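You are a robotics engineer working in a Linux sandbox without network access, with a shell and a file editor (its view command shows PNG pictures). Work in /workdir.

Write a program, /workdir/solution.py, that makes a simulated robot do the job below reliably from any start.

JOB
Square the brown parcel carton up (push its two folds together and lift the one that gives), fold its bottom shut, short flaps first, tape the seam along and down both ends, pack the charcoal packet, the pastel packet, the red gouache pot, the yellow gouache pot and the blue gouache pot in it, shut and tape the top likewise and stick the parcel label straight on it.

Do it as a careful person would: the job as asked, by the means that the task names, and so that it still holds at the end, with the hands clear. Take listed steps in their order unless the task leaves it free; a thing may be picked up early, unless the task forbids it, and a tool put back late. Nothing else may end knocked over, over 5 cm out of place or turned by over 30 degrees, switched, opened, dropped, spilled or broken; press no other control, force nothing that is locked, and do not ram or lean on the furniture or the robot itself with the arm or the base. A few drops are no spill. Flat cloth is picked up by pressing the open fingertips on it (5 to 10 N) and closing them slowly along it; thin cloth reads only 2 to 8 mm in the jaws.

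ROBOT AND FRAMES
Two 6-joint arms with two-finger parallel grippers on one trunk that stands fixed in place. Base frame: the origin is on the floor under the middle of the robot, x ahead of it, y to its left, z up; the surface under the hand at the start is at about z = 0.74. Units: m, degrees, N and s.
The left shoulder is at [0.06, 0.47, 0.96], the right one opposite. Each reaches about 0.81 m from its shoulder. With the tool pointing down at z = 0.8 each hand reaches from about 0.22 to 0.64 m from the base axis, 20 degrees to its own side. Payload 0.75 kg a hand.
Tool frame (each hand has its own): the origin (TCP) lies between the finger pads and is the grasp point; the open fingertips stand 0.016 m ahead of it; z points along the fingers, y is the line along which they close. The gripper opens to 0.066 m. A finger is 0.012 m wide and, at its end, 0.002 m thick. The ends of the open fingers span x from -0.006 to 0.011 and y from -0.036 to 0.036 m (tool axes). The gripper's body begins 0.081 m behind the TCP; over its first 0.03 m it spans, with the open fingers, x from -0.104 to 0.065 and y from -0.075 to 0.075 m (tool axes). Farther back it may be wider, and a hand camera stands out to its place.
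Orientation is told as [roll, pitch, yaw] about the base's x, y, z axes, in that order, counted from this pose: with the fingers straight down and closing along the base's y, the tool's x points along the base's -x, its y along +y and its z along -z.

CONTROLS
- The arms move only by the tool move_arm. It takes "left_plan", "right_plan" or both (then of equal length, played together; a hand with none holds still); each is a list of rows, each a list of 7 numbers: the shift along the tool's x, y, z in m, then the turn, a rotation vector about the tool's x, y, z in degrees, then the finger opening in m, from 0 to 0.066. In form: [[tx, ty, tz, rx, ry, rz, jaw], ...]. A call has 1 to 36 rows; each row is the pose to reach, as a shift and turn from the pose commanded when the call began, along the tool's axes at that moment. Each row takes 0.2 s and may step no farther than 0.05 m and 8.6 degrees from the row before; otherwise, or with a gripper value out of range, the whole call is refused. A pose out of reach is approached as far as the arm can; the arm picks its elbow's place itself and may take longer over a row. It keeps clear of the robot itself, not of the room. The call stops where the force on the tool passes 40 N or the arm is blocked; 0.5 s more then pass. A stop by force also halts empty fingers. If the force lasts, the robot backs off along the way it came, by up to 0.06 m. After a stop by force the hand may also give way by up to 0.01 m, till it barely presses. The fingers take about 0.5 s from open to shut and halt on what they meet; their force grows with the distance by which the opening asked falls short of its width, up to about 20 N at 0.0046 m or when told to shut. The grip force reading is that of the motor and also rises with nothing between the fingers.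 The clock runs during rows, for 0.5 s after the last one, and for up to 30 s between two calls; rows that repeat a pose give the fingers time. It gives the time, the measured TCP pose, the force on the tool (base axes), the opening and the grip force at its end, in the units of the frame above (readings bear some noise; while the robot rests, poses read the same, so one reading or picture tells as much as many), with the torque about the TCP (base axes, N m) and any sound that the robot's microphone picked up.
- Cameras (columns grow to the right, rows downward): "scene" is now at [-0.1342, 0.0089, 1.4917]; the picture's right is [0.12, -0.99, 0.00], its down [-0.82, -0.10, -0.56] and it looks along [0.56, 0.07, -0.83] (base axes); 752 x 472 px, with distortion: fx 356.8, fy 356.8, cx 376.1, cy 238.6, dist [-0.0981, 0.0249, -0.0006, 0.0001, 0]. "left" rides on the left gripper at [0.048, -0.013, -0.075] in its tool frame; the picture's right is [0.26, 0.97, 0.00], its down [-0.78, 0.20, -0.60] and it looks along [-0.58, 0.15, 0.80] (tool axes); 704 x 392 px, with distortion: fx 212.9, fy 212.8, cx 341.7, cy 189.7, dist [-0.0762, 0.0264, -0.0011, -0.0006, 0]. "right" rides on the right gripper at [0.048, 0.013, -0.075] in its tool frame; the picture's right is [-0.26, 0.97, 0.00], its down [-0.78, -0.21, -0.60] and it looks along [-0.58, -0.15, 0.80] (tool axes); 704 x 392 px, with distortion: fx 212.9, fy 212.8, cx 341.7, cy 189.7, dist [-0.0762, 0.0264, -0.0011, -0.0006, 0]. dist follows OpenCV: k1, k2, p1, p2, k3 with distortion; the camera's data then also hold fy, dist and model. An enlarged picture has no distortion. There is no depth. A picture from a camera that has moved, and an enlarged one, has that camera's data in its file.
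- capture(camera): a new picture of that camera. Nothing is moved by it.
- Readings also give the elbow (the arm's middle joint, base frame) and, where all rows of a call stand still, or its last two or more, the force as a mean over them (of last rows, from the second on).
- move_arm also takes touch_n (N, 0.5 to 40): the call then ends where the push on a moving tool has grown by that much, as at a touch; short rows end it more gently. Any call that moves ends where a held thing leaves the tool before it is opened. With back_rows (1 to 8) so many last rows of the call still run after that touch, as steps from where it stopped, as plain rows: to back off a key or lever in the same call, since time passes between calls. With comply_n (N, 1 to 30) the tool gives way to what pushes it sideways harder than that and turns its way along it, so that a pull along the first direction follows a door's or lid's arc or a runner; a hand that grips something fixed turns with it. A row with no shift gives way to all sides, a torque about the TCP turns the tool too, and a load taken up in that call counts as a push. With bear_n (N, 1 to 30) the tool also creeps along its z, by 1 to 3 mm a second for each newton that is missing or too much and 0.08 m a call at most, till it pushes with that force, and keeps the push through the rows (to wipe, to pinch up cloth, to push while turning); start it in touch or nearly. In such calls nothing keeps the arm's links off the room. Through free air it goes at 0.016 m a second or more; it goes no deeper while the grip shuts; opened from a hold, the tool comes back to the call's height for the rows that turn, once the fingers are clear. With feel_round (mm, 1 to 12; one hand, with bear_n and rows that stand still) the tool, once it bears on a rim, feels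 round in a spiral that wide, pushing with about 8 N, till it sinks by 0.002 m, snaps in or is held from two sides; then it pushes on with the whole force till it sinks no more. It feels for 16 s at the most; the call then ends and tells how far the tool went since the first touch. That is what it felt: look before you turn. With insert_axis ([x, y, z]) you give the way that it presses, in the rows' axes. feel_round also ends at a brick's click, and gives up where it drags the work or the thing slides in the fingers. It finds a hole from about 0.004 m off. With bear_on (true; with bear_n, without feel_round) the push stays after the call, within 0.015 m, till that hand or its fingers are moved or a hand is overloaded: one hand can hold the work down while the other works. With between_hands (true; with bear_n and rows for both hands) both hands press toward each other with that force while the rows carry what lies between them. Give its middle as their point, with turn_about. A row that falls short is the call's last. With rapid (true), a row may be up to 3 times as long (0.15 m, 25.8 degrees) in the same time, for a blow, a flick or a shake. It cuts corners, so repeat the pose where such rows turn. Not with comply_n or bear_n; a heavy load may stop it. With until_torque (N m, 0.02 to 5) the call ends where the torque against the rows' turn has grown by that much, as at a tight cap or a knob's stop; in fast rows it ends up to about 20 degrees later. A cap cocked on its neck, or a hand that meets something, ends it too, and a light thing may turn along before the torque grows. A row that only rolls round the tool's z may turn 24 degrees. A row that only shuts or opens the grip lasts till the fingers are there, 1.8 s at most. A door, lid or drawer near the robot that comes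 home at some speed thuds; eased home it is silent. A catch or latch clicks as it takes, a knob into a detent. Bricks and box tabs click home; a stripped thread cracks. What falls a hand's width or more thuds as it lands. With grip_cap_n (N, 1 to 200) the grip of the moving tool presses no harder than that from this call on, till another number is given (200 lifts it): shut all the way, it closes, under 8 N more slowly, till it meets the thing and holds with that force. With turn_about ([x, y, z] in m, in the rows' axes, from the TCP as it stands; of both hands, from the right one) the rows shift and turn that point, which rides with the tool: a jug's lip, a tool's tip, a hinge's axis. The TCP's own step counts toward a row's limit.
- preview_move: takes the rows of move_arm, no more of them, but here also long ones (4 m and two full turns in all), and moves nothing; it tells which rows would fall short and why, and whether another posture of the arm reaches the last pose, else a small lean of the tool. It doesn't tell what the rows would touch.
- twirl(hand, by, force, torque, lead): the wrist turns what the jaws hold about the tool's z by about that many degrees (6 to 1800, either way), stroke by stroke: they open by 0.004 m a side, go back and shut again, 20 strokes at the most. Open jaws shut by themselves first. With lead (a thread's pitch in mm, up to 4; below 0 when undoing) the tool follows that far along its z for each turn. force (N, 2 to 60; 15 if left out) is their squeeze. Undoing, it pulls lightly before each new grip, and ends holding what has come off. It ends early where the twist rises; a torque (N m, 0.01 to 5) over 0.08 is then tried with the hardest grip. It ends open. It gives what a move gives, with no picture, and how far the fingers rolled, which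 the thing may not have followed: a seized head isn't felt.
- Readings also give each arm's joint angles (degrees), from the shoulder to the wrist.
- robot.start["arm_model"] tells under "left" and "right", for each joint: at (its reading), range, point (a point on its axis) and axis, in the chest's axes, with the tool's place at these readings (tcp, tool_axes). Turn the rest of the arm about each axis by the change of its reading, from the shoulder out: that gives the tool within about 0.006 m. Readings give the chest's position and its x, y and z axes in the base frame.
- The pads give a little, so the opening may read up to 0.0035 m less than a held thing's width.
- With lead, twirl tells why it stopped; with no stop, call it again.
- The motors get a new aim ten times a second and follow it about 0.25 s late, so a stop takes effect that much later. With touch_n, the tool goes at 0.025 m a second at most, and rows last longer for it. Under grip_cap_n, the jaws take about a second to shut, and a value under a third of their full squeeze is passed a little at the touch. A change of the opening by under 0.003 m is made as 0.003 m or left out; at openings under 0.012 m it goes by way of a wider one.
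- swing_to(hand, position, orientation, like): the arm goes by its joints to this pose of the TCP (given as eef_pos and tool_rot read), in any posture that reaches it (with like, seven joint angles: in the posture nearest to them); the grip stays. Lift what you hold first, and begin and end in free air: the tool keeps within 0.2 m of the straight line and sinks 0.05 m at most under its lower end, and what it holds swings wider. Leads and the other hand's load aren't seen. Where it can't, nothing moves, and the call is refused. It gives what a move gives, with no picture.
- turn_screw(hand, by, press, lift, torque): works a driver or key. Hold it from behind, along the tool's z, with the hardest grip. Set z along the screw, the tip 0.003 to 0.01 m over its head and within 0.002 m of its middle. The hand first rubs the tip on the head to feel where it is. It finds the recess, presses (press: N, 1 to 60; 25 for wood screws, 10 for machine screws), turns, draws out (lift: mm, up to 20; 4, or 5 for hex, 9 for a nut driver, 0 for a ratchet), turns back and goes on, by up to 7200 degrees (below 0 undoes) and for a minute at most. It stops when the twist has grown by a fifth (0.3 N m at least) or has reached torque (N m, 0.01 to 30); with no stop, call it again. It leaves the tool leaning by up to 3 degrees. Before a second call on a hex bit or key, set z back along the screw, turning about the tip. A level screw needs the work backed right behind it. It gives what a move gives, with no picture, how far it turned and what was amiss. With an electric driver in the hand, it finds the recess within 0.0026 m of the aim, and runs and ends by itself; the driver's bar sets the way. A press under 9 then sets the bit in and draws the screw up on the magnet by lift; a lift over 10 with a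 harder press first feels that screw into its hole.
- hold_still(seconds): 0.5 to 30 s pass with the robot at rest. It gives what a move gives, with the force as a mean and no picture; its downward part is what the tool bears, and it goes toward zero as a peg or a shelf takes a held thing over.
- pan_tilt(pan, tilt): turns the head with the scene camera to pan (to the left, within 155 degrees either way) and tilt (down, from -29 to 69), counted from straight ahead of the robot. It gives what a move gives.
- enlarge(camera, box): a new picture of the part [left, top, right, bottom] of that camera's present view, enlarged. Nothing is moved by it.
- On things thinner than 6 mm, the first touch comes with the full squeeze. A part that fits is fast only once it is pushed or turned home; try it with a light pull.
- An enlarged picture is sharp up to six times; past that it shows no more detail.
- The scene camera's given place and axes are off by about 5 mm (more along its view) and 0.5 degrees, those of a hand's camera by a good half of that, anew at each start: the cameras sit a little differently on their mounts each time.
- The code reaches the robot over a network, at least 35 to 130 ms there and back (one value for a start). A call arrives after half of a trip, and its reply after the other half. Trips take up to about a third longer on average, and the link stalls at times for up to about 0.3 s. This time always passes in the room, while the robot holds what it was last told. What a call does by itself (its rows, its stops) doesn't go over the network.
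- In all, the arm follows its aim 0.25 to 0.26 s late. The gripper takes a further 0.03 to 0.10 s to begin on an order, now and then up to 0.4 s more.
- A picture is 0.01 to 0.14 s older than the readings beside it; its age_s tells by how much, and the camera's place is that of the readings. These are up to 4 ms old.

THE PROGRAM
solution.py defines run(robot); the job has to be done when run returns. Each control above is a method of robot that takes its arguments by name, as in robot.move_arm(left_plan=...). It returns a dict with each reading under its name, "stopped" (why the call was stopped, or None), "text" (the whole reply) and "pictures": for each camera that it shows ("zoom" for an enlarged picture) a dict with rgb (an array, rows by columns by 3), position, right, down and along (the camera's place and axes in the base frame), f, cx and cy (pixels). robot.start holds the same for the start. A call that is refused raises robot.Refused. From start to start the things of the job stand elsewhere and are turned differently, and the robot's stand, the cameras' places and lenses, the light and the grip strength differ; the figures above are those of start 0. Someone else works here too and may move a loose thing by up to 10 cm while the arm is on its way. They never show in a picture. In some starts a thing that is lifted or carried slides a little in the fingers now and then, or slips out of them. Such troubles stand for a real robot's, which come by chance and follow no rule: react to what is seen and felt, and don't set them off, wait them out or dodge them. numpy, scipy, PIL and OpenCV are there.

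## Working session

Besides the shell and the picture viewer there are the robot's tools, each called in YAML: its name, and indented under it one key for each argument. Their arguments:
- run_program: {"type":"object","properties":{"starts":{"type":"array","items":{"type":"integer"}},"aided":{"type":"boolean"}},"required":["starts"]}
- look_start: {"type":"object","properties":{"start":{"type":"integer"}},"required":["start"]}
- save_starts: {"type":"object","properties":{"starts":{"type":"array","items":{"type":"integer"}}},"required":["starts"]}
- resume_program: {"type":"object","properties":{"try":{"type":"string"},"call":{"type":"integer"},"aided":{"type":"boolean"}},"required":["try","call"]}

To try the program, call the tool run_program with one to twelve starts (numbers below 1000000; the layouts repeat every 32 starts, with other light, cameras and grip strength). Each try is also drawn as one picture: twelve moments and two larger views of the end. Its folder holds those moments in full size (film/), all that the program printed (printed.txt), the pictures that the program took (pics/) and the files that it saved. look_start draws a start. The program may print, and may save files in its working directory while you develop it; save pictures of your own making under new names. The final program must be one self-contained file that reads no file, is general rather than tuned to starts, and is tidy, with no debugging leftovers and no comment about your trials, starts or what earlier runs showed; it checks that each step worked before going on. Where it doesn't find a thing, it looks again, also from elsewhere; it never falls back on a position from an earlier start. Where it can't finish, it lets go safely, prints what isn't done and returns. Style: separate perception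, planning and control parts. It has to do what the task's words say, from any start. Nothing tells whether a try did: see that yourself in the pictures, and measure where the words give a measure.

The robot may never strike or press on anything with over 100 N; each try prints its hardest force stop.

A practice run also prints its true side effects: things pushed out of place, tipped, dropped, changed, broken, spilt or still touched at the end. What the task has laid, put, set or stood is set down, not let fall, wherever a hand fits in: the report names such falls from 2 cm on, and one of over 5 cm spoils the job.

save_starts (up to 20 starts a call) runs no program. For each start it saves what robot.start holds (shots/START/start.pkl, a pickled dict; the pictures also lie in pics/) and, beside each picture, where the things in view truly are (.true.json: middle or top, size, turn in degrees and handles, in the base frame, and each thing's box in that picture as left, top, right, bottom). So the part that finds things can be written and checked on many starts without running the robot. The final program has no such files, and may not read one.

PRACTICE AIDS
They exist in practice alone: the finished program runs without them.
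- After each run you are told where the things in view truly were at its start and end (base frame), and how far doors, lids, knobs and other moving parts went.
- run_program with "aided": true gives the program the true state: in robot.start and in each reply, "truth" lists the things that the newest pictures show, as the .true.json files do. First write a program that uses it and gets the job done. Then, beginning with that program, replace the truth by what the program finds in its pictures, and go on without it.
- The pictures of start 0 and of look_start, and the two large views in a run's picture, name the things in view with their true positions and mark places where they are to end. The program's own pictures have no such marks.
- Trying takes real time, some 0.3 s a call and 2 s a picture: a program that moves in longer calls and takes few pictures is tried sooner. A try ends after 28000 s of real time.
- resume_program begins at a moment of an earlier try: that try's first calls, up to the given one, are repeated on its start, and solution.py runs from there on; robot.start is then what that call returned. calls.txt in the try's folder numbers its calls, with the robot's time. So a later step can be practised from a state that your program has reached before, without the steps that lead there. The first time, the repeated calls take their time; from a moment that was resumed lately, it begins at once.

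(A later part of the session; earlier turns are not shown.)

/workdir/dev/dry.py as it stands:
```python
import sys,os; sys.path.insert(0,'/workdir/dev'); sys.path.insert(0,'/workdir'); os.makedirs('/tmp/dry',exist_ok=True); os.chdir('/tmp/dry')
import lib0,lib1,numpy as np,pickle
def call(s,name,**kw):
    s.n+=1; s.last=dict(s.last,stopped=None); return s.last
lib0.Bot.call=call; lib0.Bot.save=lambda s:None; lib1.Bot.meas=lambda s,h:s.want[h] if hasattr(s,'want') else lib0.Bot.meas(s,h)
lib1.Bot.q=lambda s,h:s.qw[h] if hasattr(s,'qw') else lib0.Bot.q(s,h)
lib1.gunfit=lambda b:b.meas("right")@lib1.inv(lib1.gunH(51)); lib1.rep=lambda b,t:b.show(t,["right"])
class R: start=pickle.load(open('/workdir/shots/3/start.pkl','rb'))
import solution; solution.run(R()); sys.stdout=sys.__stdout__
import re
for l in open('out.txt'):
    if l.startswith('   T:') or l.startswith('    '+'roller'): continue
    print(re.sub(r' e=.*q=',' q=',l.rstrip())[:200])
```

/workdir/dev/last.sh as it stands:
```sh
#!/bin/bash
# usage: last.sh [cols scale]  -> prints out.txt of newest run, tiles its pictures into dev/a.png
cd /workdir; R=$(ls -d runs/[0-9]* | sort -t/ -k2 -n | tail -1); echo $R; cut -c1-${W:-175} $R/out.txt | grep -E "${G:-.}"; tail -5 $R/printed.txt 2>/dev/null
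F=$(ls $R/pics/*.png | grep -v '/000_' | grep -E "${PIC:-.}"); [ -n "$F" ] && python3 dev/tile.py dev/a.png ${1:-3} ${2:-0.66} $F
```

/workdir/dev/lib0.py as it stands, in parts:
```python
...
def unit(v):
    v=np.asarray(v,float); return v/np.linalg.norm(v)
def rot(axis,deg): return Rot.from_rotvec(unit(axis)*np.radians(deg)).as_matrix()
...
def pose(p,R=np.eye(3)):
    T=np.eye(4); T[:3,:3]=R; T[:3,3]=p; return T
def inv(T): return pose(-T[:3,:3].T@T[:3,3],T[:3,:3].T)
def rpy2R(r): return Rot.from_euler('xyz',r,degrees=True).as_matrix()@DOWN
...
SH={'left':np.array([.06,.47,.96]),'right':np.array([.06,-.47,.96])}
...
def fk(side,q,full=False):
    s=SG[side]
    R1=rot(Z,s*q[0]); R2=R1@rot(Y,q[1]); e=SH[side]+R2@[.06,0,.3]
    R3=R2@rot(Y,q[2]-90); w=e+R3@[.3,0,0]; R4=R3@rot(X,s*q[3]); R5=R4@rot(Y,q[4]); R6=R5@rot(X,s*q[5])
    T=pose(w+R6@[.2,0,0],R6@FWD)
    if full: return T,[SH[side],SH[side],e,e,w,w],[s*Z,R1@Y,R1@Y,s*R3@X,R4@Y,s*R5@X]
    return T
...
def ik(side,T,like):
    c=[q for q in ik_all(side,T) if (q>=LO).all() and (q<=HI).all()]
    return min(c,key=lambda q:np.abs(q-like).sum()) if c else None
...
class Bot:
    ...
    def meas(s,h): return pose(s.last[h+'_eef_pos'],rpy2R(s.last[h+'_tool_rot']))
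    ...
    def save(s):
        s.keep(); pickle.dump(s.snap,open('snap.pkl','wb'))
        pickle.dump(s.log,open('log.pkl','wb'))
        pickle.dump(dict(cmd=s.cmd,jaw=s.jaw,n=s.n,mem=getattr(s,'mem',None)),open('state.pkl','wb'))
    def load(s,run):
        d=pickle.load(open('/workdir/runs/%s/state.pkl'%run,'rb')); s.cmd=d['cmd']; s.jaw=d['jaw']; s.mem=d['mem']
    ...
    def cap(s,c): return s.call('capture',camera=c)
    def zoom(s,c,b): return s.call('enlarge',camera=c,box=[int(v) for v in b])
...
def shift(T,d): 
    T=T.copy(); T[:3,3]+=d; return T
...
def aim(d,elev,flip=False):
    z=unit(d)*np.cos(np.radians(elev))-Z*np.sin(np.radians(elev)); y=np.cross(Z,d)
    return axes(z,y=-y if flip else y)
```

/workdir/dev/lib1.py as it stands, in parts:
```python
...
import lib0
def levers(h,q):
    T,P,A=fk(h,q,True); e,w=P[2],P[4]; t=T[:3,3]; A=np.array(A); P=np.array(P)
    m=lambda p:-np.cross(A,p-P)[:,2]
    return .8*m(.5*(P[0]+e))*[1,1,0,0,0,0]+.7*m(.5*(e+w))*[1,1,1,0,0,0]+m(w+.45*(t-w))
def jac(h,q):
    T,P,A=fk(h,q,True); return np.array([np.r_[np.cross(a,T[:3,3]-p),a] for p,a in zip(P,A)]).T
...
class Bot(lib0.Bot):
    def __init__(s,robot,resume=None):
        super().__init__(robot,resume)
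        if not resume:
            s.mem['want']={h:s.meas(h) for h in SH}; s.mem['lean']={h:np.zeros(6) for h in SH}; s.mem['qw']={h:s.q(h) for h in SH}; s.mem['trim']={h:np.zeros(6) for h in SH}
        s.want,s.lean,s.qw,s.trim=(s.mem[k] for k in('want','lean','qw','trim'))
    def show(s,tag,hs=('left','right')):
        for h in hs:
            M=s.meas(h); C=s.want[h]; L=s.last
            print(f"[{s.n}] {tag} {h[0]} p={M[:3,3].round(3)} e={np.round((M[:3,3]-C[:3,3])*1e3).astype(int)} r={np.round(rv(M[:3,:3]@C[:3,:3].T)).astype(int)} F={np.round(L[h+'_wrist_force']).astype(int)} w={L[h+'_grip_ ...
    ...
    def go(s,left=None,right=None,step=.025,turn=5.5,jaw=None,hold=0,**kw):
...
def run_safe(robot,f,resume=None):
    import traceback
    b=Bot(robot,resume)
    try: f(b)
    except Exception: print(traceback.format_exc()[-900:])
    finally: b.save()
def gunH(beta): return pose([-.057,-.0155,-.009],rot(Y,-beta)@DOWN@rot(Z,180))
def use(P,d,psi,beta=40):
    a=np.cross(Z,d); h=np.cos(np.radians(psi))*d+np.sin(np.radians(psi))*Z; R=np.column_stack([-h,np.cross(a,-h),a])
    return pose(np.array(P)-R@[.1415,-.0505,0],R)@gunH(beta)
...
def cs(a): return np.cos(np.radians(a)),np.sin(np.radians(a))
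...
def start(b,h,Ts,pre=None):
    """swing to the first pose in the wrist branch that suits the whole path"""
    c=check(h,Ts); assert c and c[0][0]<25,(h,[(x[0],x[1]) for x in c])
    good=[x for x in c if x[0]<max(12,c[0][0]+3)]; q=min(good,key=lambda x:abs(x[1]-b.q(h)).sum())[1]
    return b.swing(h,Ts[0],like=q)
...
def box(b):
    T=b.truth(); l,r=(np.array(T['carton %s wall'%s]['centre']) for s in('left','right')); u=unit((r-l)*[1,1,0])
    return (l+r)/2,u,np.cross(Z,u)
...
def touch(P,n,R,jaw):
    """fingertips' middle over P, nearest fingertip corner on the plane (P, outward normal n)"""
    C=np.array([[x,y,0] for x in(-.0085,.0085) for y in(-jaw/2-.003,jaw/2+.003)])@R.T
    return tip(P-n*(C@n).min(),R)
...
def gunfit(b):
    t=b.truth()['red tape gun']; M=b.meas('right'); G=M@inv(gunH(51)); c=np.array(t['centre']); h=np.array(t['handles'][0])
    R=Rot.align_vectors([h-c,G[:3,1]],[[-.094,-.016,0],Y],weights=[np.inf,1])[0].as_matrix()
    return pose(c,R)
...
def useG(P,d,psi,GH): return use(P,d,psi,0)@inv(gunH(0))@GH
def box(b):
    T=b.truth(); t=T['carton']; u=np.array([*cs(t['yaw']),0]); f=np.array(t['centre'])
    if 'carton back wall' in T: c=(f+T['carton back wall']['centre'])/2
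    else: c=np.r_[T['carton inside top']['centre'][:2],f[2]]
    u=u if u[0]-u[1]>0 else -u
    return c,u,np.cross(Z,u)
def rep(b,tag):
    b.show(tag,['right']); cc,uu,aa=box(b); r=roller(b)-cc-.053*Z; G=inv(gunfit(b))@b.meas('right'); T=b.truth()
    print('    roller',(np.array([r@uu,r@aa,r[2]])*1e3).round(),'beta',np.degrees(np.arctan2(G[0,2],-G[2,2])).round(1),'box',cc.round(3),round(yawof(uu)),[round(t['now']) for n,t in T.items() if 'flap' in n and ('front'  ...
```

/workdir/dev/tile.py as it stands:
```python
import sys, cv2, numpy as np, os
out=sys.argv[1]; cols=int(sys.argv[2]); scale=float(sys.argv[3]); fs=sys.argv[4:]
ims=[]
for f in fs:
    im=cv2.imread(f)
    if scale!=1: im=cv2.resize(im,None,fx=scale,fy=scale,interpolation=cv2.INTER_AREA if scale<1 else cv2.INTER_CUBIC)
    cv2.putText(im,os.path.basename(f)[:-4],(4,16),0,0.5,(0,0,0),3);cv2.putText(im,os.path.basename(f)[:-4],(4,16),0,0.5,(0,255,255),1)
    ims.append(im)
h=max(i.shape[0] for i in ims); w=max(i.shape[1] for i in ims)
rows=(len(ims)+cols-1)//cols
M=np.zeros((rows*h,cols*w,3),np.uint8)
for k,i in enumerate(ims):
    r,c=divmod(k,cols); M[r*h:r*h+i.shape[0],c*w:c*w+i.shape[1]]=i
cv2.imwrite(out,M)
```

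resume_program:
  try: "036_start3"
  call: 90
  aided: true

```text
start 3: the program ran to its end; ended at 228 s after 10 calls; force stops 0; side effects: wj carton back bottom is still touched; wj carton front bottom is still touched; wj gun is still touched; picture: runs/037_start3/film.png
truly, at the start (base frame, m): brown parcel carton middle [0.348, 0.133, 0.742], turned -85.0 degrees; charcoal packet middle [0.249, 0.374, 0.76], turned 102.0 degrees; brown parcel carton inside top [0.303, 0.129, 0.828], turned -85.0 degrees; pastel packet middle [0.332, 0.392, 0.759], turned 102.0 degrees; red gouache pot middle [0.484, 0.471, 0.774], turned 102.0 degrees; yellow gouache pot middle [0.503, 0.383, 0.774], turned 102.0 degrees; blue gouache pot middle [0.42, 0.411, 0.774], turned 102.0 degrees; parcel label middle [0.424, -0.48, 0.815], turned -74.0 degrees; label feeder middle [0.449, -0.473, 0.777], turned -74.0 degrees; red tape gun middle [0.353, -0.305, 0.769], turned 6.0 degrees; parcel goods board middle [0.371, 0.4, 0.744], turned 102.0 degrees; brown parcel carton left top flap middle [0.434, 0.176, 0.749], turned to 0.0 degrees (shut 90.0, open 0.0); carton leaflet middle [0.718, -0.321, 0.873], turned -86.0 degrees; small canvas middle [0.63, 0.72, 0.869], turned -3.0 degrees; brown parcel carton left wall middle [0.345, 0.168, 0.749], turned to 2.0 degrees (shut 90.0, open 0.0); brown parcel carton front top flap middle [0.441, 0.141, 0.742], turned to 0.0 degrees (shut 90.0, open 0.0)
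truly, at the end (base frame, m): brown parcel carton middle [0.298, -0.109, 0.876], turned -37.0 degrees; charcoal packet middle [0.249, 0.374, 0.76], turned 102.0 degrees; brown parcel carton inside top [0.35, -0.04, 0.921], turned -37.0 degrees; pastel packet middle [0.332, 0.392, 0.759], turned 102.0 degrees; red gouache pot middle [0.484, 0.471, 0.774], turned 102.0 degrees; yellow gouache pot middle [0.503, 0.383, 0.774], turned 102.0 degrees; blue gouache pot middle [0.42, 0.411, 0.774], turned 102.0 degrees; parcel label middle [0.424, -0.48, 0.815], turned -74.0 degrees; brown parcel carton left bottom flap middle [0.286, 0.008, 0.919], turned to 95.9 degrees (shut 90.0, open 0.0); brown parcel carton back bottom flap middle [0.375, -0.005, 0.927], turned to 90.6 degrees (shut 90.0, open 0.0); brown parcel carton front bottom flap middle [0.323, -0.075, 0.926], turned to 90.6 degrees (shut 90.0, open 0.0); red tape gun middle [0.425, -0.102, 1.065], turned 152.0 degrees; brown parcel carton left wall middle [0.252, 0.033, 0.876], turned to 90.2 degrees (shut 90.0, open 0.0); brown parcel carton back wall middle [0.401, 0.03, 0.876], turned to 89.8 degrees (shut 90.0, open 0.0); brown parcel carton right bottom flap middle [0.412, -0.087, 0.919], turned to 95.6 degrees (shut 90.0, open 0.0); brown parcel carton left top flap middle [0.252, 0.033, 0.786], turned to -0.0 degrees (shut 90.0, open 0.0)
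truly, parts that move: brown parcel carton left top flap turns from 90 (shut) to 0 (open) degrees: 0 at the start, 0 to 0 on the way, -0 at the end; brown parcel carton left wall turns from 90 (shut) to 0 (open) degrees: 2 at the start, 2 to 92.1 on the way, 90.2 at the end; brown parcel carton front top flap turns from 90 (shut) to 0 (open) degrees: 0 at the start, 0 to 6.5 on the way, 6 at the end; brown parcel carton left bottom flap turns from 90 (shut) to 0 (open) degrees: 95.5 at the start, 95.4 to 95.9 on the way, 95.9 at the end; brown parcel carton front bottom flap turns from 90 (shut) to 0 (open) degrees: 90 at the start, 89.6 to 90.6 on the way, 90.6 at the end; brown parcel carton back bottom flap turns from 90 (shut) to 0 (open) degrees: 89.1 at the start, 89.1 to 90.6 on the way, 90.6 at the end; brown parcel carton right bottom flap turns from 90 (shut) to 0 (open) degrees: 95.7 at the start, 95.6 to 95.7 on the way, 95.6 at the end; brown parcel carton back wall turns from 90 (shut) to 0 (open) degrees: 88.1 at the start, 87.9 to 89.9 on the way, 89.8 at the end
```

```bash
cd /workdir; W=220 dev/last.sh 2 0.8
```

```text
runs/037_start3
[94] near r p=[ 0.571 -0.192  1.028] e=[ 0  1 -5] r=[0 0 0] F=[ 4  2 -1] w=21.7 g=33 q=[ 16  32  60  44  72 -37] 
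    roller [148.  -7. -61.] beta 49.2 box [ 0.354 -0.041  0.876] -37 [89, 90, 6]
[95] wall r p=[ 0.561 -0.186  1.027] e=[ 6 -5 -7] r=[0 0 0] F=[22  3 -1] w=21.7 g=33 q=[ 16  30  65  44  69 -38] 
    roller [137.  -7. -64.] beta 49.1 box [ 0.354 -0.041  0.876] -37 [89, 90, 6]
[96] up r p=[ 0.544 -0.173  1.099] e=[ 5 -4 -8] r=[0 0 0] F=[  1  -2 -12] w=21.7 g=33 q=[ 20  25  57  35  73 -29] 
    roller [137. -10.  -6.] beta 49.0 box [ 0.354 -0.041  0.876] -37 [90, 90, 6]
[97] over r p=[ 0.489 -0.137  1.133] e=[ 11 -14   9] r=[-1 -3  0] F=[17  0  7] w=22.7 g=33 q=[ 30  14  67  23  65 -23] 
    roller [128.  -9.   6.] beta 48.8 box [ 0.351 -0.04   0.876] -37 [90, 91, 6]
[98] top r p=[ 0.43  -0.087  1.127] e=[-1  0  3] r=[ 1  1 -1] F=[12  8  6] w=21.7 g=33 q=[ 40  11  72  20  61 -12] 
    roller [ 17. -10.  10.] beta 48.1 box [ 0.35  -0.04   0.876] -37 [91, 91, 6]
```

View /workdir/dev/a.png

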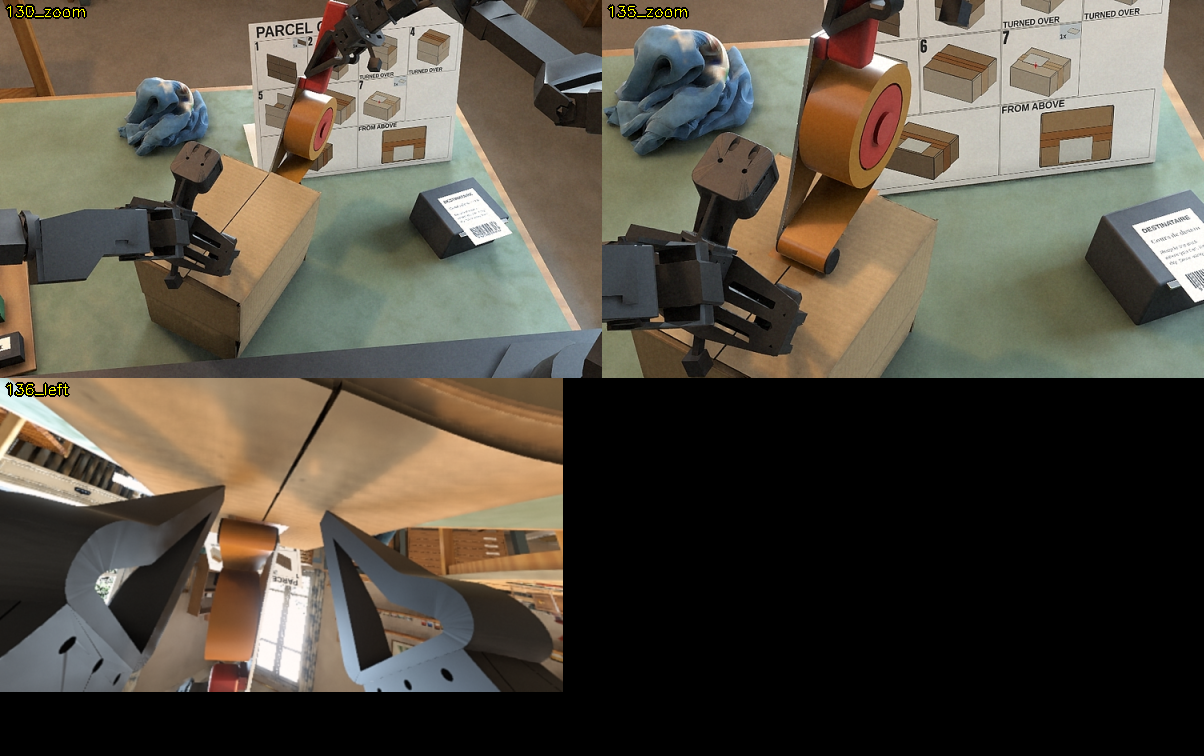

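```bash
cd /workdir; python3 -c "
from PIL import Image
a=Image.open('runs/037_start3/pics/135_zoom.png').crop((180,150,460,400)).resize((700,625),Image.LANCZOS)
b=Image.open('runs/037_start3/film.png'); print(b.size)
W,H=b.size; c=b.crop((0,int(H*.6),W,H)); c=c.resize((int(c.width*400/c.height),400))
o=Image.new('RGB',(max(700,c.width),1025)); o.paste(a,(0,0)); o.paste(c,(0,625)); o.save('dev/a.png')"
```

```text
(1280, 1000)
```

View /workdir/dev/a.png

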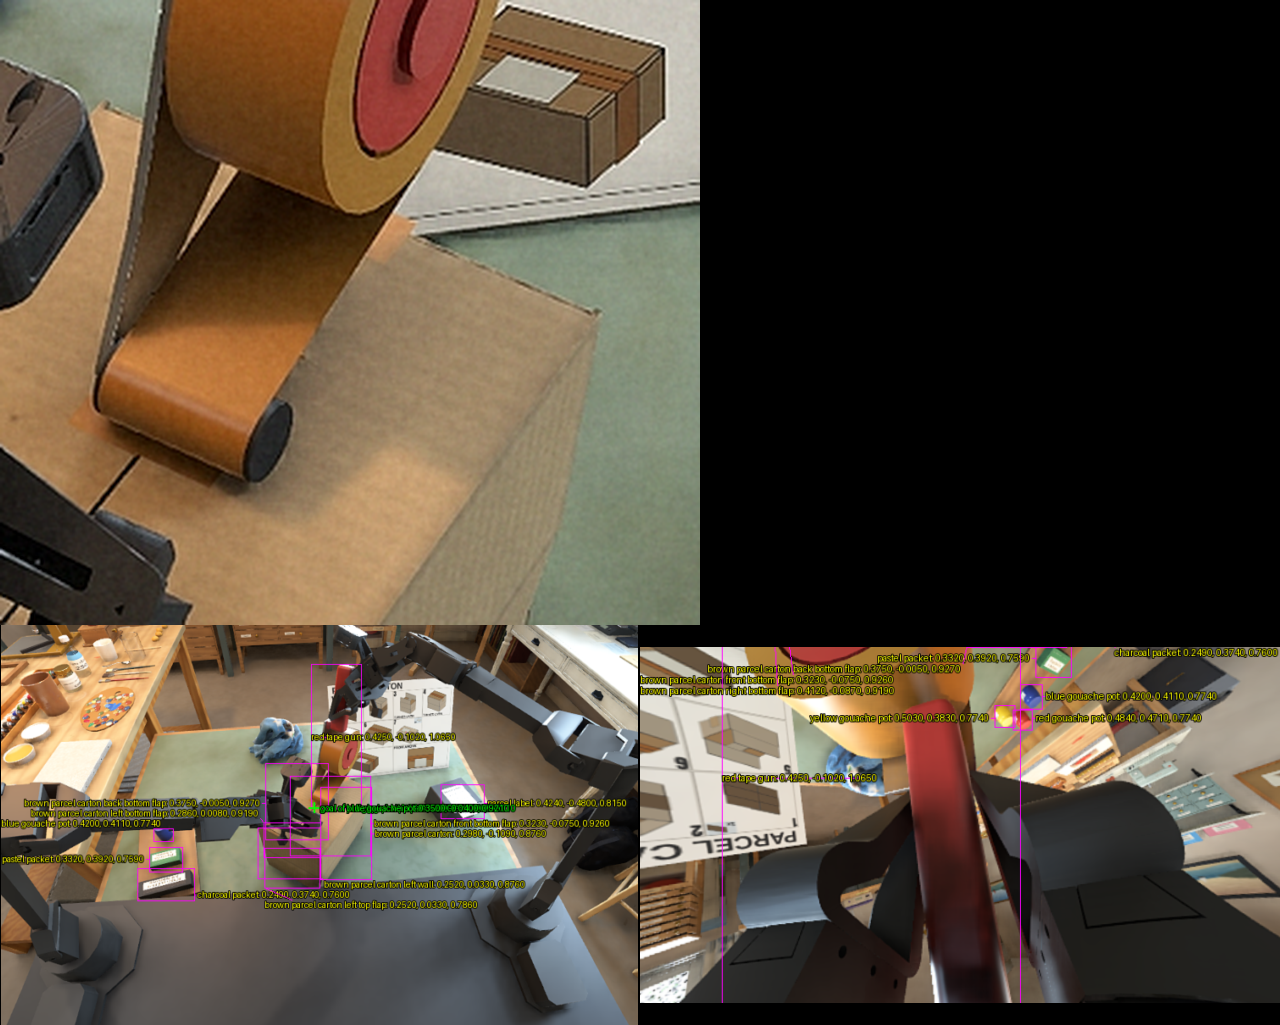

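```bash
cd /workdir
cat > solution.py <<'E'
import sys; sys.path.insert(0,'/workdir/dev')
from lib1 import *
def main(b):
    c,u,a=box(b); top=c+.053*Z; GH=b.mem['GH']
    g=lambda x,z,h:useG(top+x*u+z*Z+.008*a,-u,h,GH)
    L=b.want['left']; R=aim(unit(u-1.5*a),48); P=top+.055*a+.02*u
    b.go(left=[shift(L,.04*Z),touch(P+.05*a+.05*Z,Z,R,0)]); rep(b,'free')
    b.go(right=[g(-.03,.005,85),g(-.10,.005,60)],step=.008,turn=3,hold=1); rep(b,'end'); b.zoom('scene',[300,120,480,280])
    b.go(left=[touch(P+.02*Z,Z,R,0),touch(P-.014*Z,Z,R,0)],step=.015,jaw=dict(left=.04)); b.show('hold',['left'])
    for tag,w in(('corner',[g(-.124,.006,50),g(-.129,.003,45),g(-.130,-.004,40)]),('down',[g(-.130,-.03,38),g(-.130,-.06,38)]),('cut1',[g(-.130,-.06,50)]),('cut2',[g(-.132,-.065,62)]),('off',[g(-.17,-.04,62)])):
        r=b.go(right=w,step=.008,turn=3,hold=1); rep(b,tag)
        if tag in('down','cut2','off'): b.zoom('scene',[260,140,440,320])
        if r['stopped']: break
def run(robot): run_safe(robot,main,(37,100))
E
python3 dev/dry.py
```

```text
[101] free r p=[ 0.43  -0.087  1.124] q=[ 40  11  73  19  61 -13]
[102] end r p=[0.225 0.076 1.123] q=[ 87  29  48 -42  81  22]
[104] hold l p=[0.399 0.001 0.934] q=[ 44  30  81  43  48 -73]
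Traceback (most recent call last):
  File "/workdir/dev/lib1.py", line 79, in run_safe
    try: f(b)
         ~^^^
  File "/workdir/solution.py", line 11, in main
    r=b.go(right=w,step=.008,turn=3,hold=1); rep(b,tag)
  File "/workdir/dev/lib1.py", line 49, in go
    qn=ik(h,T,q); assert qn is not None,('no ik',h,T,ik_all(h,T))
                         ^^^^^^^^^^^^^^
AssertionError: ('no ik', 'right', array([[-0.1284, -0.5913,  0.7962,  0.1702],
       [-0.8749,  0.4456,  0.1899,  0.1172],
       [-0.467 , -0.6722, -0.5745,  1.1013],
       [ 0.    ,  0.    ,  0.    ,  1.    ]]), [])
```

resume_program:
  try: "037_start3"
  call: 100
  aided: true

```text
start 3: the program ran to its end; ended at 242 s after 4 calls; force stops 0; side effects: wj carton back bottom is still touched; wj gun is still touched; picture: runs/038_start3/film.png
truly, at the start (base frame, m): brown parcel carton middle [0.348, 0.133, 0.742], turned -85.0 degrees; charcoal packet middle [0.249, 0.374, 0.76], turned 102.0 degrees; brown parcel carton inside top [0.303, 0.129, 0.828], turned -85.0 degrees; pastel packet middle [0.332, 0.392, 0.759], turned 102.0 degrees; red gouache pot middle [0.484, 0.471, 0.774], turned 102.0 degrees; yellow gouache pot middle [0.503, 0.383, 0.774], turned 102.0 degrees; blue gouache pot middle [0.42, 0.411, 0.774], turned 102.0 degrees; parcel label middle [0.424, -0.48, 0.815], turned -74.0 degrees; label feeder middle [0.449, -0.473, 0.777], turned -74.0 degrees; red tape gun middle [0.353, -0.305, 0.769], turned 6.0 degrees; parcel goods board middle [0.371, 0.4, 0.744], turned 102.0 degrees; brown parcel carton left top flap middle [0.434, 0.176, 0.749], turned to 0.0 degrees (shut 90.0, open 0.0); carton leaflet middle [0.718, -0.321, 0.873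], turned -86.0 degrees; small canvas middle [0.63, 0.72, 0.869], turned -3.0 degrees; brown parcel carton left wall middle [0.345, 0.168, 0.749], turned to 2.0 degrees (shut 90.0, open 0.0); brown parcel carton front top flap middle [0.441, 0.141, 0.742], turned to 0.0 degrees (shut 90.0, open 0.0)
truly, at the end (base frame, m): brown parcel carton middle [0.237, 0.158, 0.876], turned -79.0 degrees; charcoal packet middle [0.249, 0.374, 0.76], turned 102.0 degrees; brown parcel carton inside top [0.322, 0.175, 0.921], turned -79.0 degrees; pastel packet middle [0.332, 0.392, 0.759], turned 102.0 degrees; red gouache pot middle [0.484, 0.471, 0.774], turned 102.0 degrees; yellow gouache pot middle [0.503, 0.383, 0.774], turned 102.0 degrees; blue gouache pot middle [0.42, 0.411, 0.774], turned 102.0 degrees; parcel label middle [0.424, -0.48, 0.815], turned -74.0 degrees; brown parcel carton right wall middle [0.347, 0.052, 0.876], turned to 87.7 degrees (shut 90.0, open 0.0); red tape gun middle [0.243, 0.019, 1.061], turned -67.0 degrees; brown parcel carton right bottom flap middle [0.34, 0.094, 0.919], turned to 95.0 degrees (shut 90.0, open 0.0); brown parcel carton right top flap middle [0.347, 0.052, 0.787], turned to 0.2 degrees (shut 90.0, open 0.0); brown parcel carton back bottom flap middle [0.371, 0.178, 0.947], turned to 62.8 degrees (shut 90.0, open 0.0); brown parcel carton front bottom flap middle [0.266, 0.163, 0.959], turned to 42.3 degrees (shut 90.0, open 0.0); brown parcel carton back wall middle [0.409, 0.185, 0.876], turned to 92.3 degrees (shut 90.0, open 0.0); brown parcel carton back top flap middle [0.408, 0.185, 0.783], turned to 1.2 degrees (shut 90.0, open 0.0)
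truly, parts that move: brown parcel carton left top flap turns from 90 (shut) to 0 (open) degrees: 0 at the start, 0 to 0 on the way, -0 at the end; brown parcel carton left wall turns from 90 (shut) to 0 (open) degrees: 2 at the start, 2 to 92.1 on the way, 87.7 at the end; brown parcel carton front top flap turns from 90 (shut) to 0 (open) degrees: 0 at the start, -1.3 to 6.7 on the way, -1.3 at the end; brown parcel carton left bottom flap turns from 90 (shut) to 0 (open) degrees: 95.5 at the start, 95.2 to 95.5 on the way, 95.2 at the end; brown parcel carton back bottom flap turns from 90 (shut) to 0 (open) degrees: 89.3 at the start, 47.6 to 90.4 on the way, 62.8 at the end; brown parcel carton front bottom flap turns from 90 (shut) to 0 (open) degrees: 89.6 at the start, 39.1 to 90.1 on the way, 42.3 at the end; brown parcel carton back wall turns from 90 (shut) to 0 (open) degrees: 87.9 at the start, 87.9 to 92.3 on the way, 92.3 at the end; brown parcel carton right bottom flap turns from 90 (shut) to 0 (open) degrees: 95.7 at the start, 95 to 95.7 on the way, 95 at the end
```

```bash
cd /workdir; PIC=zoom W=220 dev/last.sh 2 0.8
```

```text
runs/038_start3
[101] free r p=[ 0.435 -0.089  1.12 ] e=[ 4 -2 -4] r=[ 0  0 -1] F=[12  9  0] w=23.1 g=33 q=[ 39  11  73  19  60 -14] 
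    roller [136. -80. -15.] beta 49.9 box [0.326 0.074 0.876] -37 [48, 53, 0]
[102] end r p=[0.284 0.051 1.133] e=[ 58 -25   9] r=[-4 -4 -4] F=[ 18 -27  -8] w=24.5 g=33 q=[ 81  29  48 -45  82  17] 
    roller [ 129. -104.    2.] beta 51.1 box [0.316 0.116 0.898] -32 [39, 59, 0]
[104] hold l p=[0.4   0.    0.938] e=[ 1 -1  4] r=[-1  0  0] F=[ 2 -1  6] w=40.6 g=0 q=[ 44  30  80  44  48 -73] 
Traceback (most recent call last):
  File "/workdir/dev/lib1.py", line 79, in run_safe
    try: f(b)
         ~^^^
  File "solution.py", line 11, in main
    r=b.go(right=w,step=.008,turn=3,hold=1); rep(b,tag)
  File "/workdir/dev/lib1.py", line 49, in go
    qn=ik(h,T,q); assert qn is not None,('no ik',h,T,ik_all(h,T))
                         ^^^^^^^^^^^^^^
AssertionError: ('no ik', 'right', array([[-0.1284, -0.5913,  0.7962,  0.1702],
       [-0.8749,  0.4456,  0.1899,  0.1172],
       [-0.467 , -0.6722, -0.5745,  1.1013],
       [ 0.    ,  0.    ,  0.    ,  1.    ]]), [])
```

View /workdir/dev/a.png

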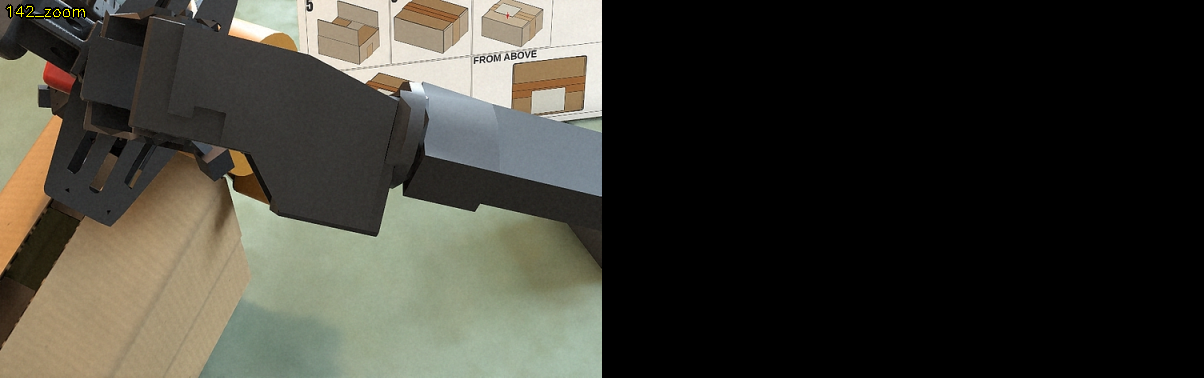

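```bash
cd /workdir; ls runs/038_start3/film; tail -8 runs/038_start3/calls.txt | tr '\n' ';'; python3 -c "
from PIL import Image; import glob
F=sorted(glob.glob('runs/038_start3/film/*.png')); I=[Image.open(f) for f in F]; print(I[0].size)
o=Image.new('RGB',(1600,600))
for k,i in enumerate(I[:8]):
    w,h=i.size; o.paste(i.crop((int(w*.3),int(h*.15),int(w*.75),int(h*.7))).resize((400,300)),(k%4*400,k//4*300))
o.save('dev/a.png')"
```

```text
00_212s.png
01_212s.png
02_226s.png
03_226s.png
04_226s.png
05_226s.png
06_239s.png
07_239s.png
08_239s.png
09_239s.png
10_242s.png
11_242s.png
97 226.1 s move_arm;98 228.4 s move_arm;99 228.5 s enlarge;100 228.5 s capture;101 231.7 s move_arm;102 239.3 s move_arm;103 239.3 s enlarge;104 241.5 s move_arm;(640, 400)
```

View /workdir/dev/a.png

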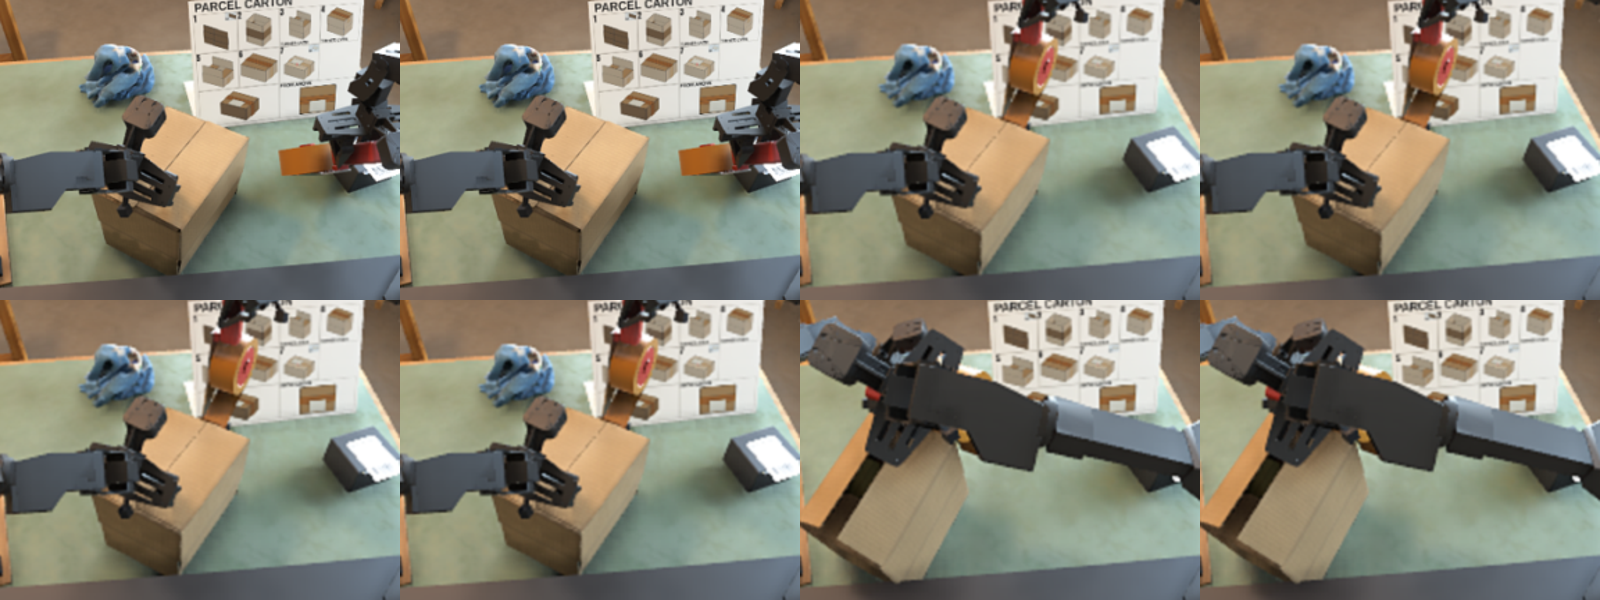

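```bash
cd /workdir
cat > dev/s1.py <<'E'
from lib1 import *
def dist(C,yaw,tz,be):
    u=np.array([*cs(yaw),0]); top=np.array([*C,tz]); o=[]
    for x,z,h in[(.145,-.06,108),(.136,.014,105),(0,.012,85),(-.12,.012,75),(-.136,0,50),(-.136,-.03,38),(-.136,-.06,38),(-.15,-.06,55)]:
        T=use(top+x*u+z*Z,-u,h,be); o.append(np.linalg.norm(T[:3,3]-.2*T[:3,2]-SH['right']))
    return np.array(o)
for be in(51,40):
  for C in((.33,-.02),(.33,-.06),(.33,-.10),(.36,-.06),(.36,-.1),(.40,-.1),(.33,-.14),(.38,-.16)):
    r=[(dist(C,y,.929,be).max(),y) for y in range(-60,21,5)]; m,y=min(r); u=np.array(cs(y)); a=np.array([-u[1],u[0]])
    P=np.array([np.array(C)+i*.124*u+j*.089*a for i in(-1,1) for j in(-1,1)])
    print(be,C,y,dist(C,y,.929,be).round(2),'low %.2f'%dist(C,y,.846,be).max(),'xmin %.2f ymin %.2f'%tuple(P.min(0)))
E
cd dev; python3 s1.py; python3 - <<'E'
import json,glob
for n in range(16):
    T={t['name']:t for f in glob.glob('/workdir/shots/%d/pics/*scene.true.json'%n) for t in (lambda d:d if isinstance(d,list) else d['things'])(json.load(open(f)))}
    g=T.get('red tape gun'); l=T.get('parcel label'); c=T.get('brown parcel carton'); k=T.get('parcel goods board')
    f=lambda t:('%.2f %.2f %4d'%(*t['centre'][:2],t['yaw'])) if t else '-'
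    print(n,'gun',f(g),'| label',f(l),'| carton',f(c),'| board',f(k),'| leaf',f(T.get('carton leaflet')))
E
```

```text
51 (0.33, -0.02) -30 [0.56 0.58 0.53 0.55 0.59 0.59 0.58 0.56] low 0.57 xmin 0.18 ymin -0.16
51 (0.33, -0.06) -30 [0.54 0.57 0.5  0.52 0.55 0.55 0.54 0.52] low 0.53 xmin 0.18 ymin -0.20
51 (0.33, -0.1) -35 [0.51 0.54 0.48 0.51 0.54 0.55 0.54 0.51] low 0.52 xmin 0.18 ymin -0.24
51 (0.36, -0.06) -35 [0.54 0.57 0.52 0.54 0.57 0.58 0.57 0.55] low 0.56 xmin 0.21 ymin -0.20
51 (0.36, -0.1) -35 [0.54 0.56 0.49 0.51 0.54 0.54 0.53 0.51] low 0.52 xmin 0.21 ymin -0.24
51 (0.4, -0.1) -40 [0.55 0.57 0.51 0.53 0.56 0.57 0.56 0.54] low 0.54 xmin 0.25 ymin -0.25
51 (0.33, -0.14) -35 [0.5  0.53 0.46 0.48 0.51 0.51 0.5  0.48] low 0.49 xmin 0.18 ymin -0.28
51 (0.38, -0.16) -45 [0.5  0.53 0.47 0.5  0.53 0.54 0.53 0.51] low 0.52 xmin 0.23 ymin -0.31
40 (0.33, -0.02) -30 [0.52 0.55 0.49 0.51 0.55 0.55 0.54 0.52] low 0.53 xmin 0.18 ymin -0.16
40 (0.33, -0.06) -30 [0.51 0.53 0.47 0.48 0.51 0.52 0.51 0.49] low 0.49 xmin 0.18 ymin -0.20
40 (0.33, -0.1) -35 [0.47 0.5  0.44 0.47 0.5  0.51 0.5  0.48] low 0.49 xmin 0.18 ymin -0.24
40 (0.36, -0.06) -35 [0.51 0.54 0.48 0.5  0.54 0.54 0.53 0.51] low 0.52 xmin 0.21 ymin -0.20
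40 (0.36, -0.1) -35 [0.5  0.53 0.46 0.47 0.5  0.5  0.49 0.47] low 0.49 xmin 0.21 ymin -0.24
40 (0.4, -0.1) -40 [0.51 0.54 0.47 0.49 0.52 0.53 0.52 0.5 ] low 0.51 xmin 0.25 ymin -0.25
40 (0.33, -0.14) -35 [0.47 0.49 0.42 0.44 0.47 0.47 0.46 0.44] low 0.45 xmin 0.18 ymin -0.28
40 (0.38, -0.16) -45 [0.47 0.49 0.43 0.46 0.5  0.5  0.49 0.47] low 0.48 xmin 0.23 ymin -0.31
0 gun - | label 0.38 -0.46  -90 | carton 0.34 0.09  -90 | board - | leaf -
1 gun 0.38 -0.22    3 | label 0.46 -0.40  -91 | carton 0.40 0.14  -91 | board - | leaf -
2 gun 0.41 -0.26   -9 | label 0.47 -0.47  -85 | carton - | board - | leaf -
3 gun 0.35 -0.30    6 | label 0.42 -0.48  -74 | carton 0.35 0.13  -85 | board 0.37 0.40  102 | leaf 0.72 -0.32  -86
4 gun 0.33 -0.23    5 | label 0.38 -0.42  -89 | carton 0.35 0.13  -87 | board 0.39 0.39 -101 | leaf -
5 gun - | label 0.42 -0.40  -92 | carton - | board 0.42 0.46  -59 | leaf -
6 gun - | label 0.41 -0.48  -77 | carton 0.37 0.08  -67 | board - | leaf -
7 gun - | label 0.45 -0.42  -88 | carton 0.34 0.15  -95 | board - | leaf -
8 gun - | label 0.42 -0.43  -94 | carton 0.38 0.14  -88 | board - | leaf -
9 gun - | label 0.48 -0.47  -80 | carton 0.34 0.10  -90 | board - | leaf -
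10 gun - | label 0.42 -0.43  -71 | carton 0.41 0.14  -88 | board 0.42 0.38  -87 | leaf -
11 gun - | label 0.38 -0.48  -71 | carton 0.30 0.14  -84 | board - | leaf -
12 gun - | label 0.47 -0.47  -90 | carton - | board 0.43 0.41   62 | leaf -
13 gun - | label 0.48 -0.47  -72 | carton - | board 0.44 0.39  -47 | leaf -
14 gun - | label 0.38 -0.47  -97 | carton 0.31 0.10  -73 | board - | leaf -
15 gun - | label 0.42 -0.49  -74 | carton 0.41 0.09 -101 | board - | leaf -
```

```bash
cd /workdir; cat > dev/s1.py <<'E'
from lib1 import *
import glob
for run,calls,be in((29,(89,90,91,93,94),18),(32,(96,98),17),(33,(91,92),51),(36,(88,90,91,92),51),(37,(91,92),51)):
    S=pickle.load(open(glob.glob('/workdir/runs/%03d_*/snap.pkl'%run)[0],'rb'))
    for n in calls:
        cmd,jaw,mem,L=S[n]; h='right'; M=pose(L[h+'_eef_pos'],rpy2R(L[h+'_tool_rot'])); qw=mem['qw'][h]; q=ik(h,M,qw)
        T,P,A=fk(h,qw,True); com=(T@inv(gunH(be))@[.02,0,0,1])[:3]; g=-np.cross(np.array(A),com-np.array(P))[:,2]
        pred=g*[0,-1.56,-.57,-4.76,-2.75,0]+mem['lean'][h]*abs(g)*[0,.46,.61,0,0,0]
        print(run,n,(qw-q+mem['trim'][h]).round(2),pred.round(2),g.round(2)[3:])
E
cd dev; python3 s1.py
```

```text
29 89 [ 0.13 -0.69 -0.18 -0.08  0.02  0.18] [-0.   -0.72 -0.36 -0.06 -0.21 -0.  ] [ 0.01  0.08 -0.  ]
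29 90 [ 0.06 -0.52 -0.43 -0.07  0.1  -0.  ] [-0.   -0.72 -0.4  -0.07 -0.21  0.  ] [0.02 0.08 0.  ]
29 91 [ 0.03 -0.51 -0.35 -0.07  0.   -0.05] [-0.   -0.72 -0.42 -0.08 -0.21 -0.  ] [ 0.02  0.08 -0.  ]
29 93 [ 0.15 -0.46 -0.11 -0.57 -0.3   0.47] [ 0.   -0.71  0.02 -0.28 -0.34  0.  ] [ 0.06  0.12 -0.01]
29 94 [ 0.09 -0.57 -0.08 -0.57 -0.22  0.38] [ 0.   -0.67  0.02 -0.52 -0.22  0.  ] [ 0.11  0.08 -0.01]
32 96 [ 0.05 -0.36 -0.31  0.7  -0.53 -0.24] [-0.   -0.61 -0.42  0.76  0.19  0.  ] [-0.16 -0.07 -0.03]
32 98 [-0.   -1.08  0.03  0.96  0.15  0.48] [ 0.   -1.09  0.01  0.7   0.26 -0.  ] [-0.15 -0.1  -0.03]
33 91 [ 0.14 -0.49 -0.33 -0.17  0.01  0.01] [-0.   -0.69 -0.39 -0.04 -0.16  0.  ] [0.01 0.06 0.  ]
33 92 [-0.03 -0.33 -0.39 -0.12  0.01 -0.19] [-0.   -0.69 -0.41 -0.04 -0.16  0.  ] [0.01 0.06 0.  ]
36 88 [ 0.22 -0.49 -0.55 -0.16  0.23  0.08] [-0.   -0.69 -0.4  -0.04 -0.16 -0.  ] [ 0.01  0.06 -0.  ]
36 90 [-0.07 -0.24 -0.52 -0.03  0.23  0.02] [-0.   -0.37 -0.42 -0.04 -0.16  0.  ] [0.01 0.06 0.  ]
36 91 [ 0.1  -3.34  0.83  0.23 -0.24  0.35] [-0.   -0.61 -0.41  0.59 -0.14  0.  ] [-0.12  0.05 -0.01]
36 92 [-0.26 -0.67 -0.43  1.49  0.24  1.33] [-0.   -0.6  -0.32  0.92  0.04  0.  ] [-0.19 -0.01 -0.03]
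37 91 [ 0.17 -2.02  0.48  0.22 -0.03  0.38] [-0.   -0.61 -0.43  0.51 -0.17  0.  ] [-0.11  0.06 -0.01]
37 92 [-0.29 -0.81  0.02  1.58  0.17  0.61] [-0.   -0.6   0.01  0.67 -0.07 -0.  ] [-0.14  0.02 -0.02]
```

```bash
cd /workdir; python3 - <<'E'
s=open('/workdir/dev/lib1.py').read()
s=s.replace("""def levers(h,q):""","""LOAD={'left':(0,np.zeros(3)),'right':(0,np.zeros(3))}
def levers(h,q):""").replace("+m(w+.45*(t-w))\n","+m(w+.45*(t-w))+LOAD[h][0]*m(t+T[:3,:3]@LOAD[h][1])\n")
s=s.replace("for k in('want','lean','qw','trim'))\n","for k in('want','lean','qw','trim')); LOAD.update(s.mem.get('load',{})); s.mem['load']=LOAD\n")
s=s.replace("def gunH(beta): return pose([-.057,-.0155,-.009]","def gunH(beta): return pose([-.044,-.0155,-.006]").replace("G=M@inv(gunH(51))","G=M@inv(gunH(42))")
open('/workdir/dev/lib1.py','w').write(s)
E
sed -i 's/gunH(51)/gunH(42)/' dev/dry.py
cat > solution.py <<'E'
import sys; sys.path.insert(0,'/workdir/dev')
from lib1 import *
def main(b):
    c,u,a=box(b); top=c+.053*Z
    G=pose([.353,-.305,.769],rot(Z,6)); b.mem['gun']=G; T=G@shift(gunH(0),[0,0,.002])
    b.go(left=touch(top-.06*u-.014*Z,Z,aim(u,52),0))
    start(b,'right',[shift(T,.09*Z),T]); b.go(right=T,step=.015,jaw=dict(right=.05)); b.zoom('scene',[330,60,630,320])
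    b.go(jaw=dict(right=0),hold=6,grip_cap_n=15); LOAD['right']=(.85,(inv(gunH(42))@[.02,0,0,1])[:3])
    b.go(right=shift(T,.18*Z),step=.012,hold=1); rep(b,'lift')
    b.go(jaw=dict(right=0),hold=5,grip_cap_n=200); GH=[inv(gunfit(b))@b.meas('right')]; print(GH[0][:3,3])
    c,u,a=box(b); top=c+.053*Z
    g=lambda x,z,h:useG(top+x*u+z*Z,-u,h,GH[0])
    b.go(right=shift(b.want['right'],.14*Z))
    start(b,'right',[g(.17,-.03,105),g(.13,0,105),g(0,.01,85),g(-.13,0,40)]); b.go(right=g(.15,-.065,112)); b.zoom('scene',[270,60,570,320]); rep(b,'near')
    GH[0]=inv(gunfit(b))@b.meas('right'); b.mem['GH']=GH[0]
    def run(*seq):
        for tag,w in seq:
            r=b.go(right=[g(*x) for x in w],step=.008,turn=3,hold=1); rep(b,tag); assert not r['stopped']
    run(('wall',[(.130,-.065,112)]),('up',[(.130,-.03,110),(.130,.0,106)]),('above',[(.131,.02,104),(.118,.02,102)]),('top',[(.112,.006,100),(.02,.006,95)]))
    b.zoom('scene',[320,100,520,260])
    L=b.want['left']; R=aim(unit(u-1.5*a),48); P=top+.055*a+.02*u
    b.go(left=shift(L,.03*Z),step=.008); rep(b,'free'); b.go(left=[shift(L,.06*Z),touch(P+.05*a+.06*Z,Z,R,0)])
    run(('end',[(-.03,.005,85),(-.10,.005,70)]))
    b.go(left=[touch(P+.02*Z,Z,R,0),touch(P-.014*Z,Z,R,0)],step=.015,jaw=dict(left=.04)); b.show('hold',['left'])
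    run(('corner',[(-.122,.006,55),(-.135,.008,45),(-.14,0,40)]),('down',[(-.130,-.008,38),(-.130,-.065,38)])); b.cap('scene')
    run(('cut1',[(-.130,-.065,50)]),('cut2',[(-.132,-.07,62)]),('off',[(-.17,-.05,62)]),('away',[(-.17,.05,80),(0,.08,100),(.2,.0,100)]))
    b.zoom('scene',[260,140,480,320])
def run(robot): run_safe(robot,main,(27,82))
E
python3 dev/dry.py
```

```text
[88] lift r p=[ 0.311 -0.325  0.945] q=[  30   -8  122    0   66 -156]
[-0.044  -0.0155 -0.006 ]
[93] near r p=[ 0.562 -0.182  1.023] q=[ 17  25  77  51  55 -48]
[94] wall r p=[ 0.546 -0.17   1.023] q=[ 19  22  81  51  53 -48]
[95] up r p=[ 0.532 -0.16   1.098] q=[ 22  17  73  40  57 -36]
[96] above r p=[ 0.513 -0.146  1.123] q=[ 26  14  73  34  56 -31]
[97] top r p=[ 0.417 -0.073  1.117] q=[ 44   5  85  14  43 -13]
[99] free r p=[ 0.417 -0.073  1.117] q=[ 44   5  85  14  43 -13]
[101] end r p=[0.256 0.048 1.12 ] q=[ 81  14  74 -40  58  30]
[102] hold l p=[0.407 0.005 0.934] q=[ 43  31  80  43  49 -74]
[103] corner r p=[0.153 0.126 1.075] q=[ 98  42  45 -64  82  25]
[104] down r p=[0.157 0.123 1.006] q=[ 98  43  57 -67  77  35]
[106] cut1 r p=[0.183 0.103 1.029] q=[ 94  32  67 -61  69  40]
[107] cut2 r p=[0.21  0.083 1.039] q=[ 89  24  76 -54  59  44]
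[108] off r p=[0.18  0.105 1.059] q=[ 92  28  65 -52  66  40]
[111] away r p=[ 0.574 -0.191  1.106] q=[ 18  22  64  37  60 -39]
```

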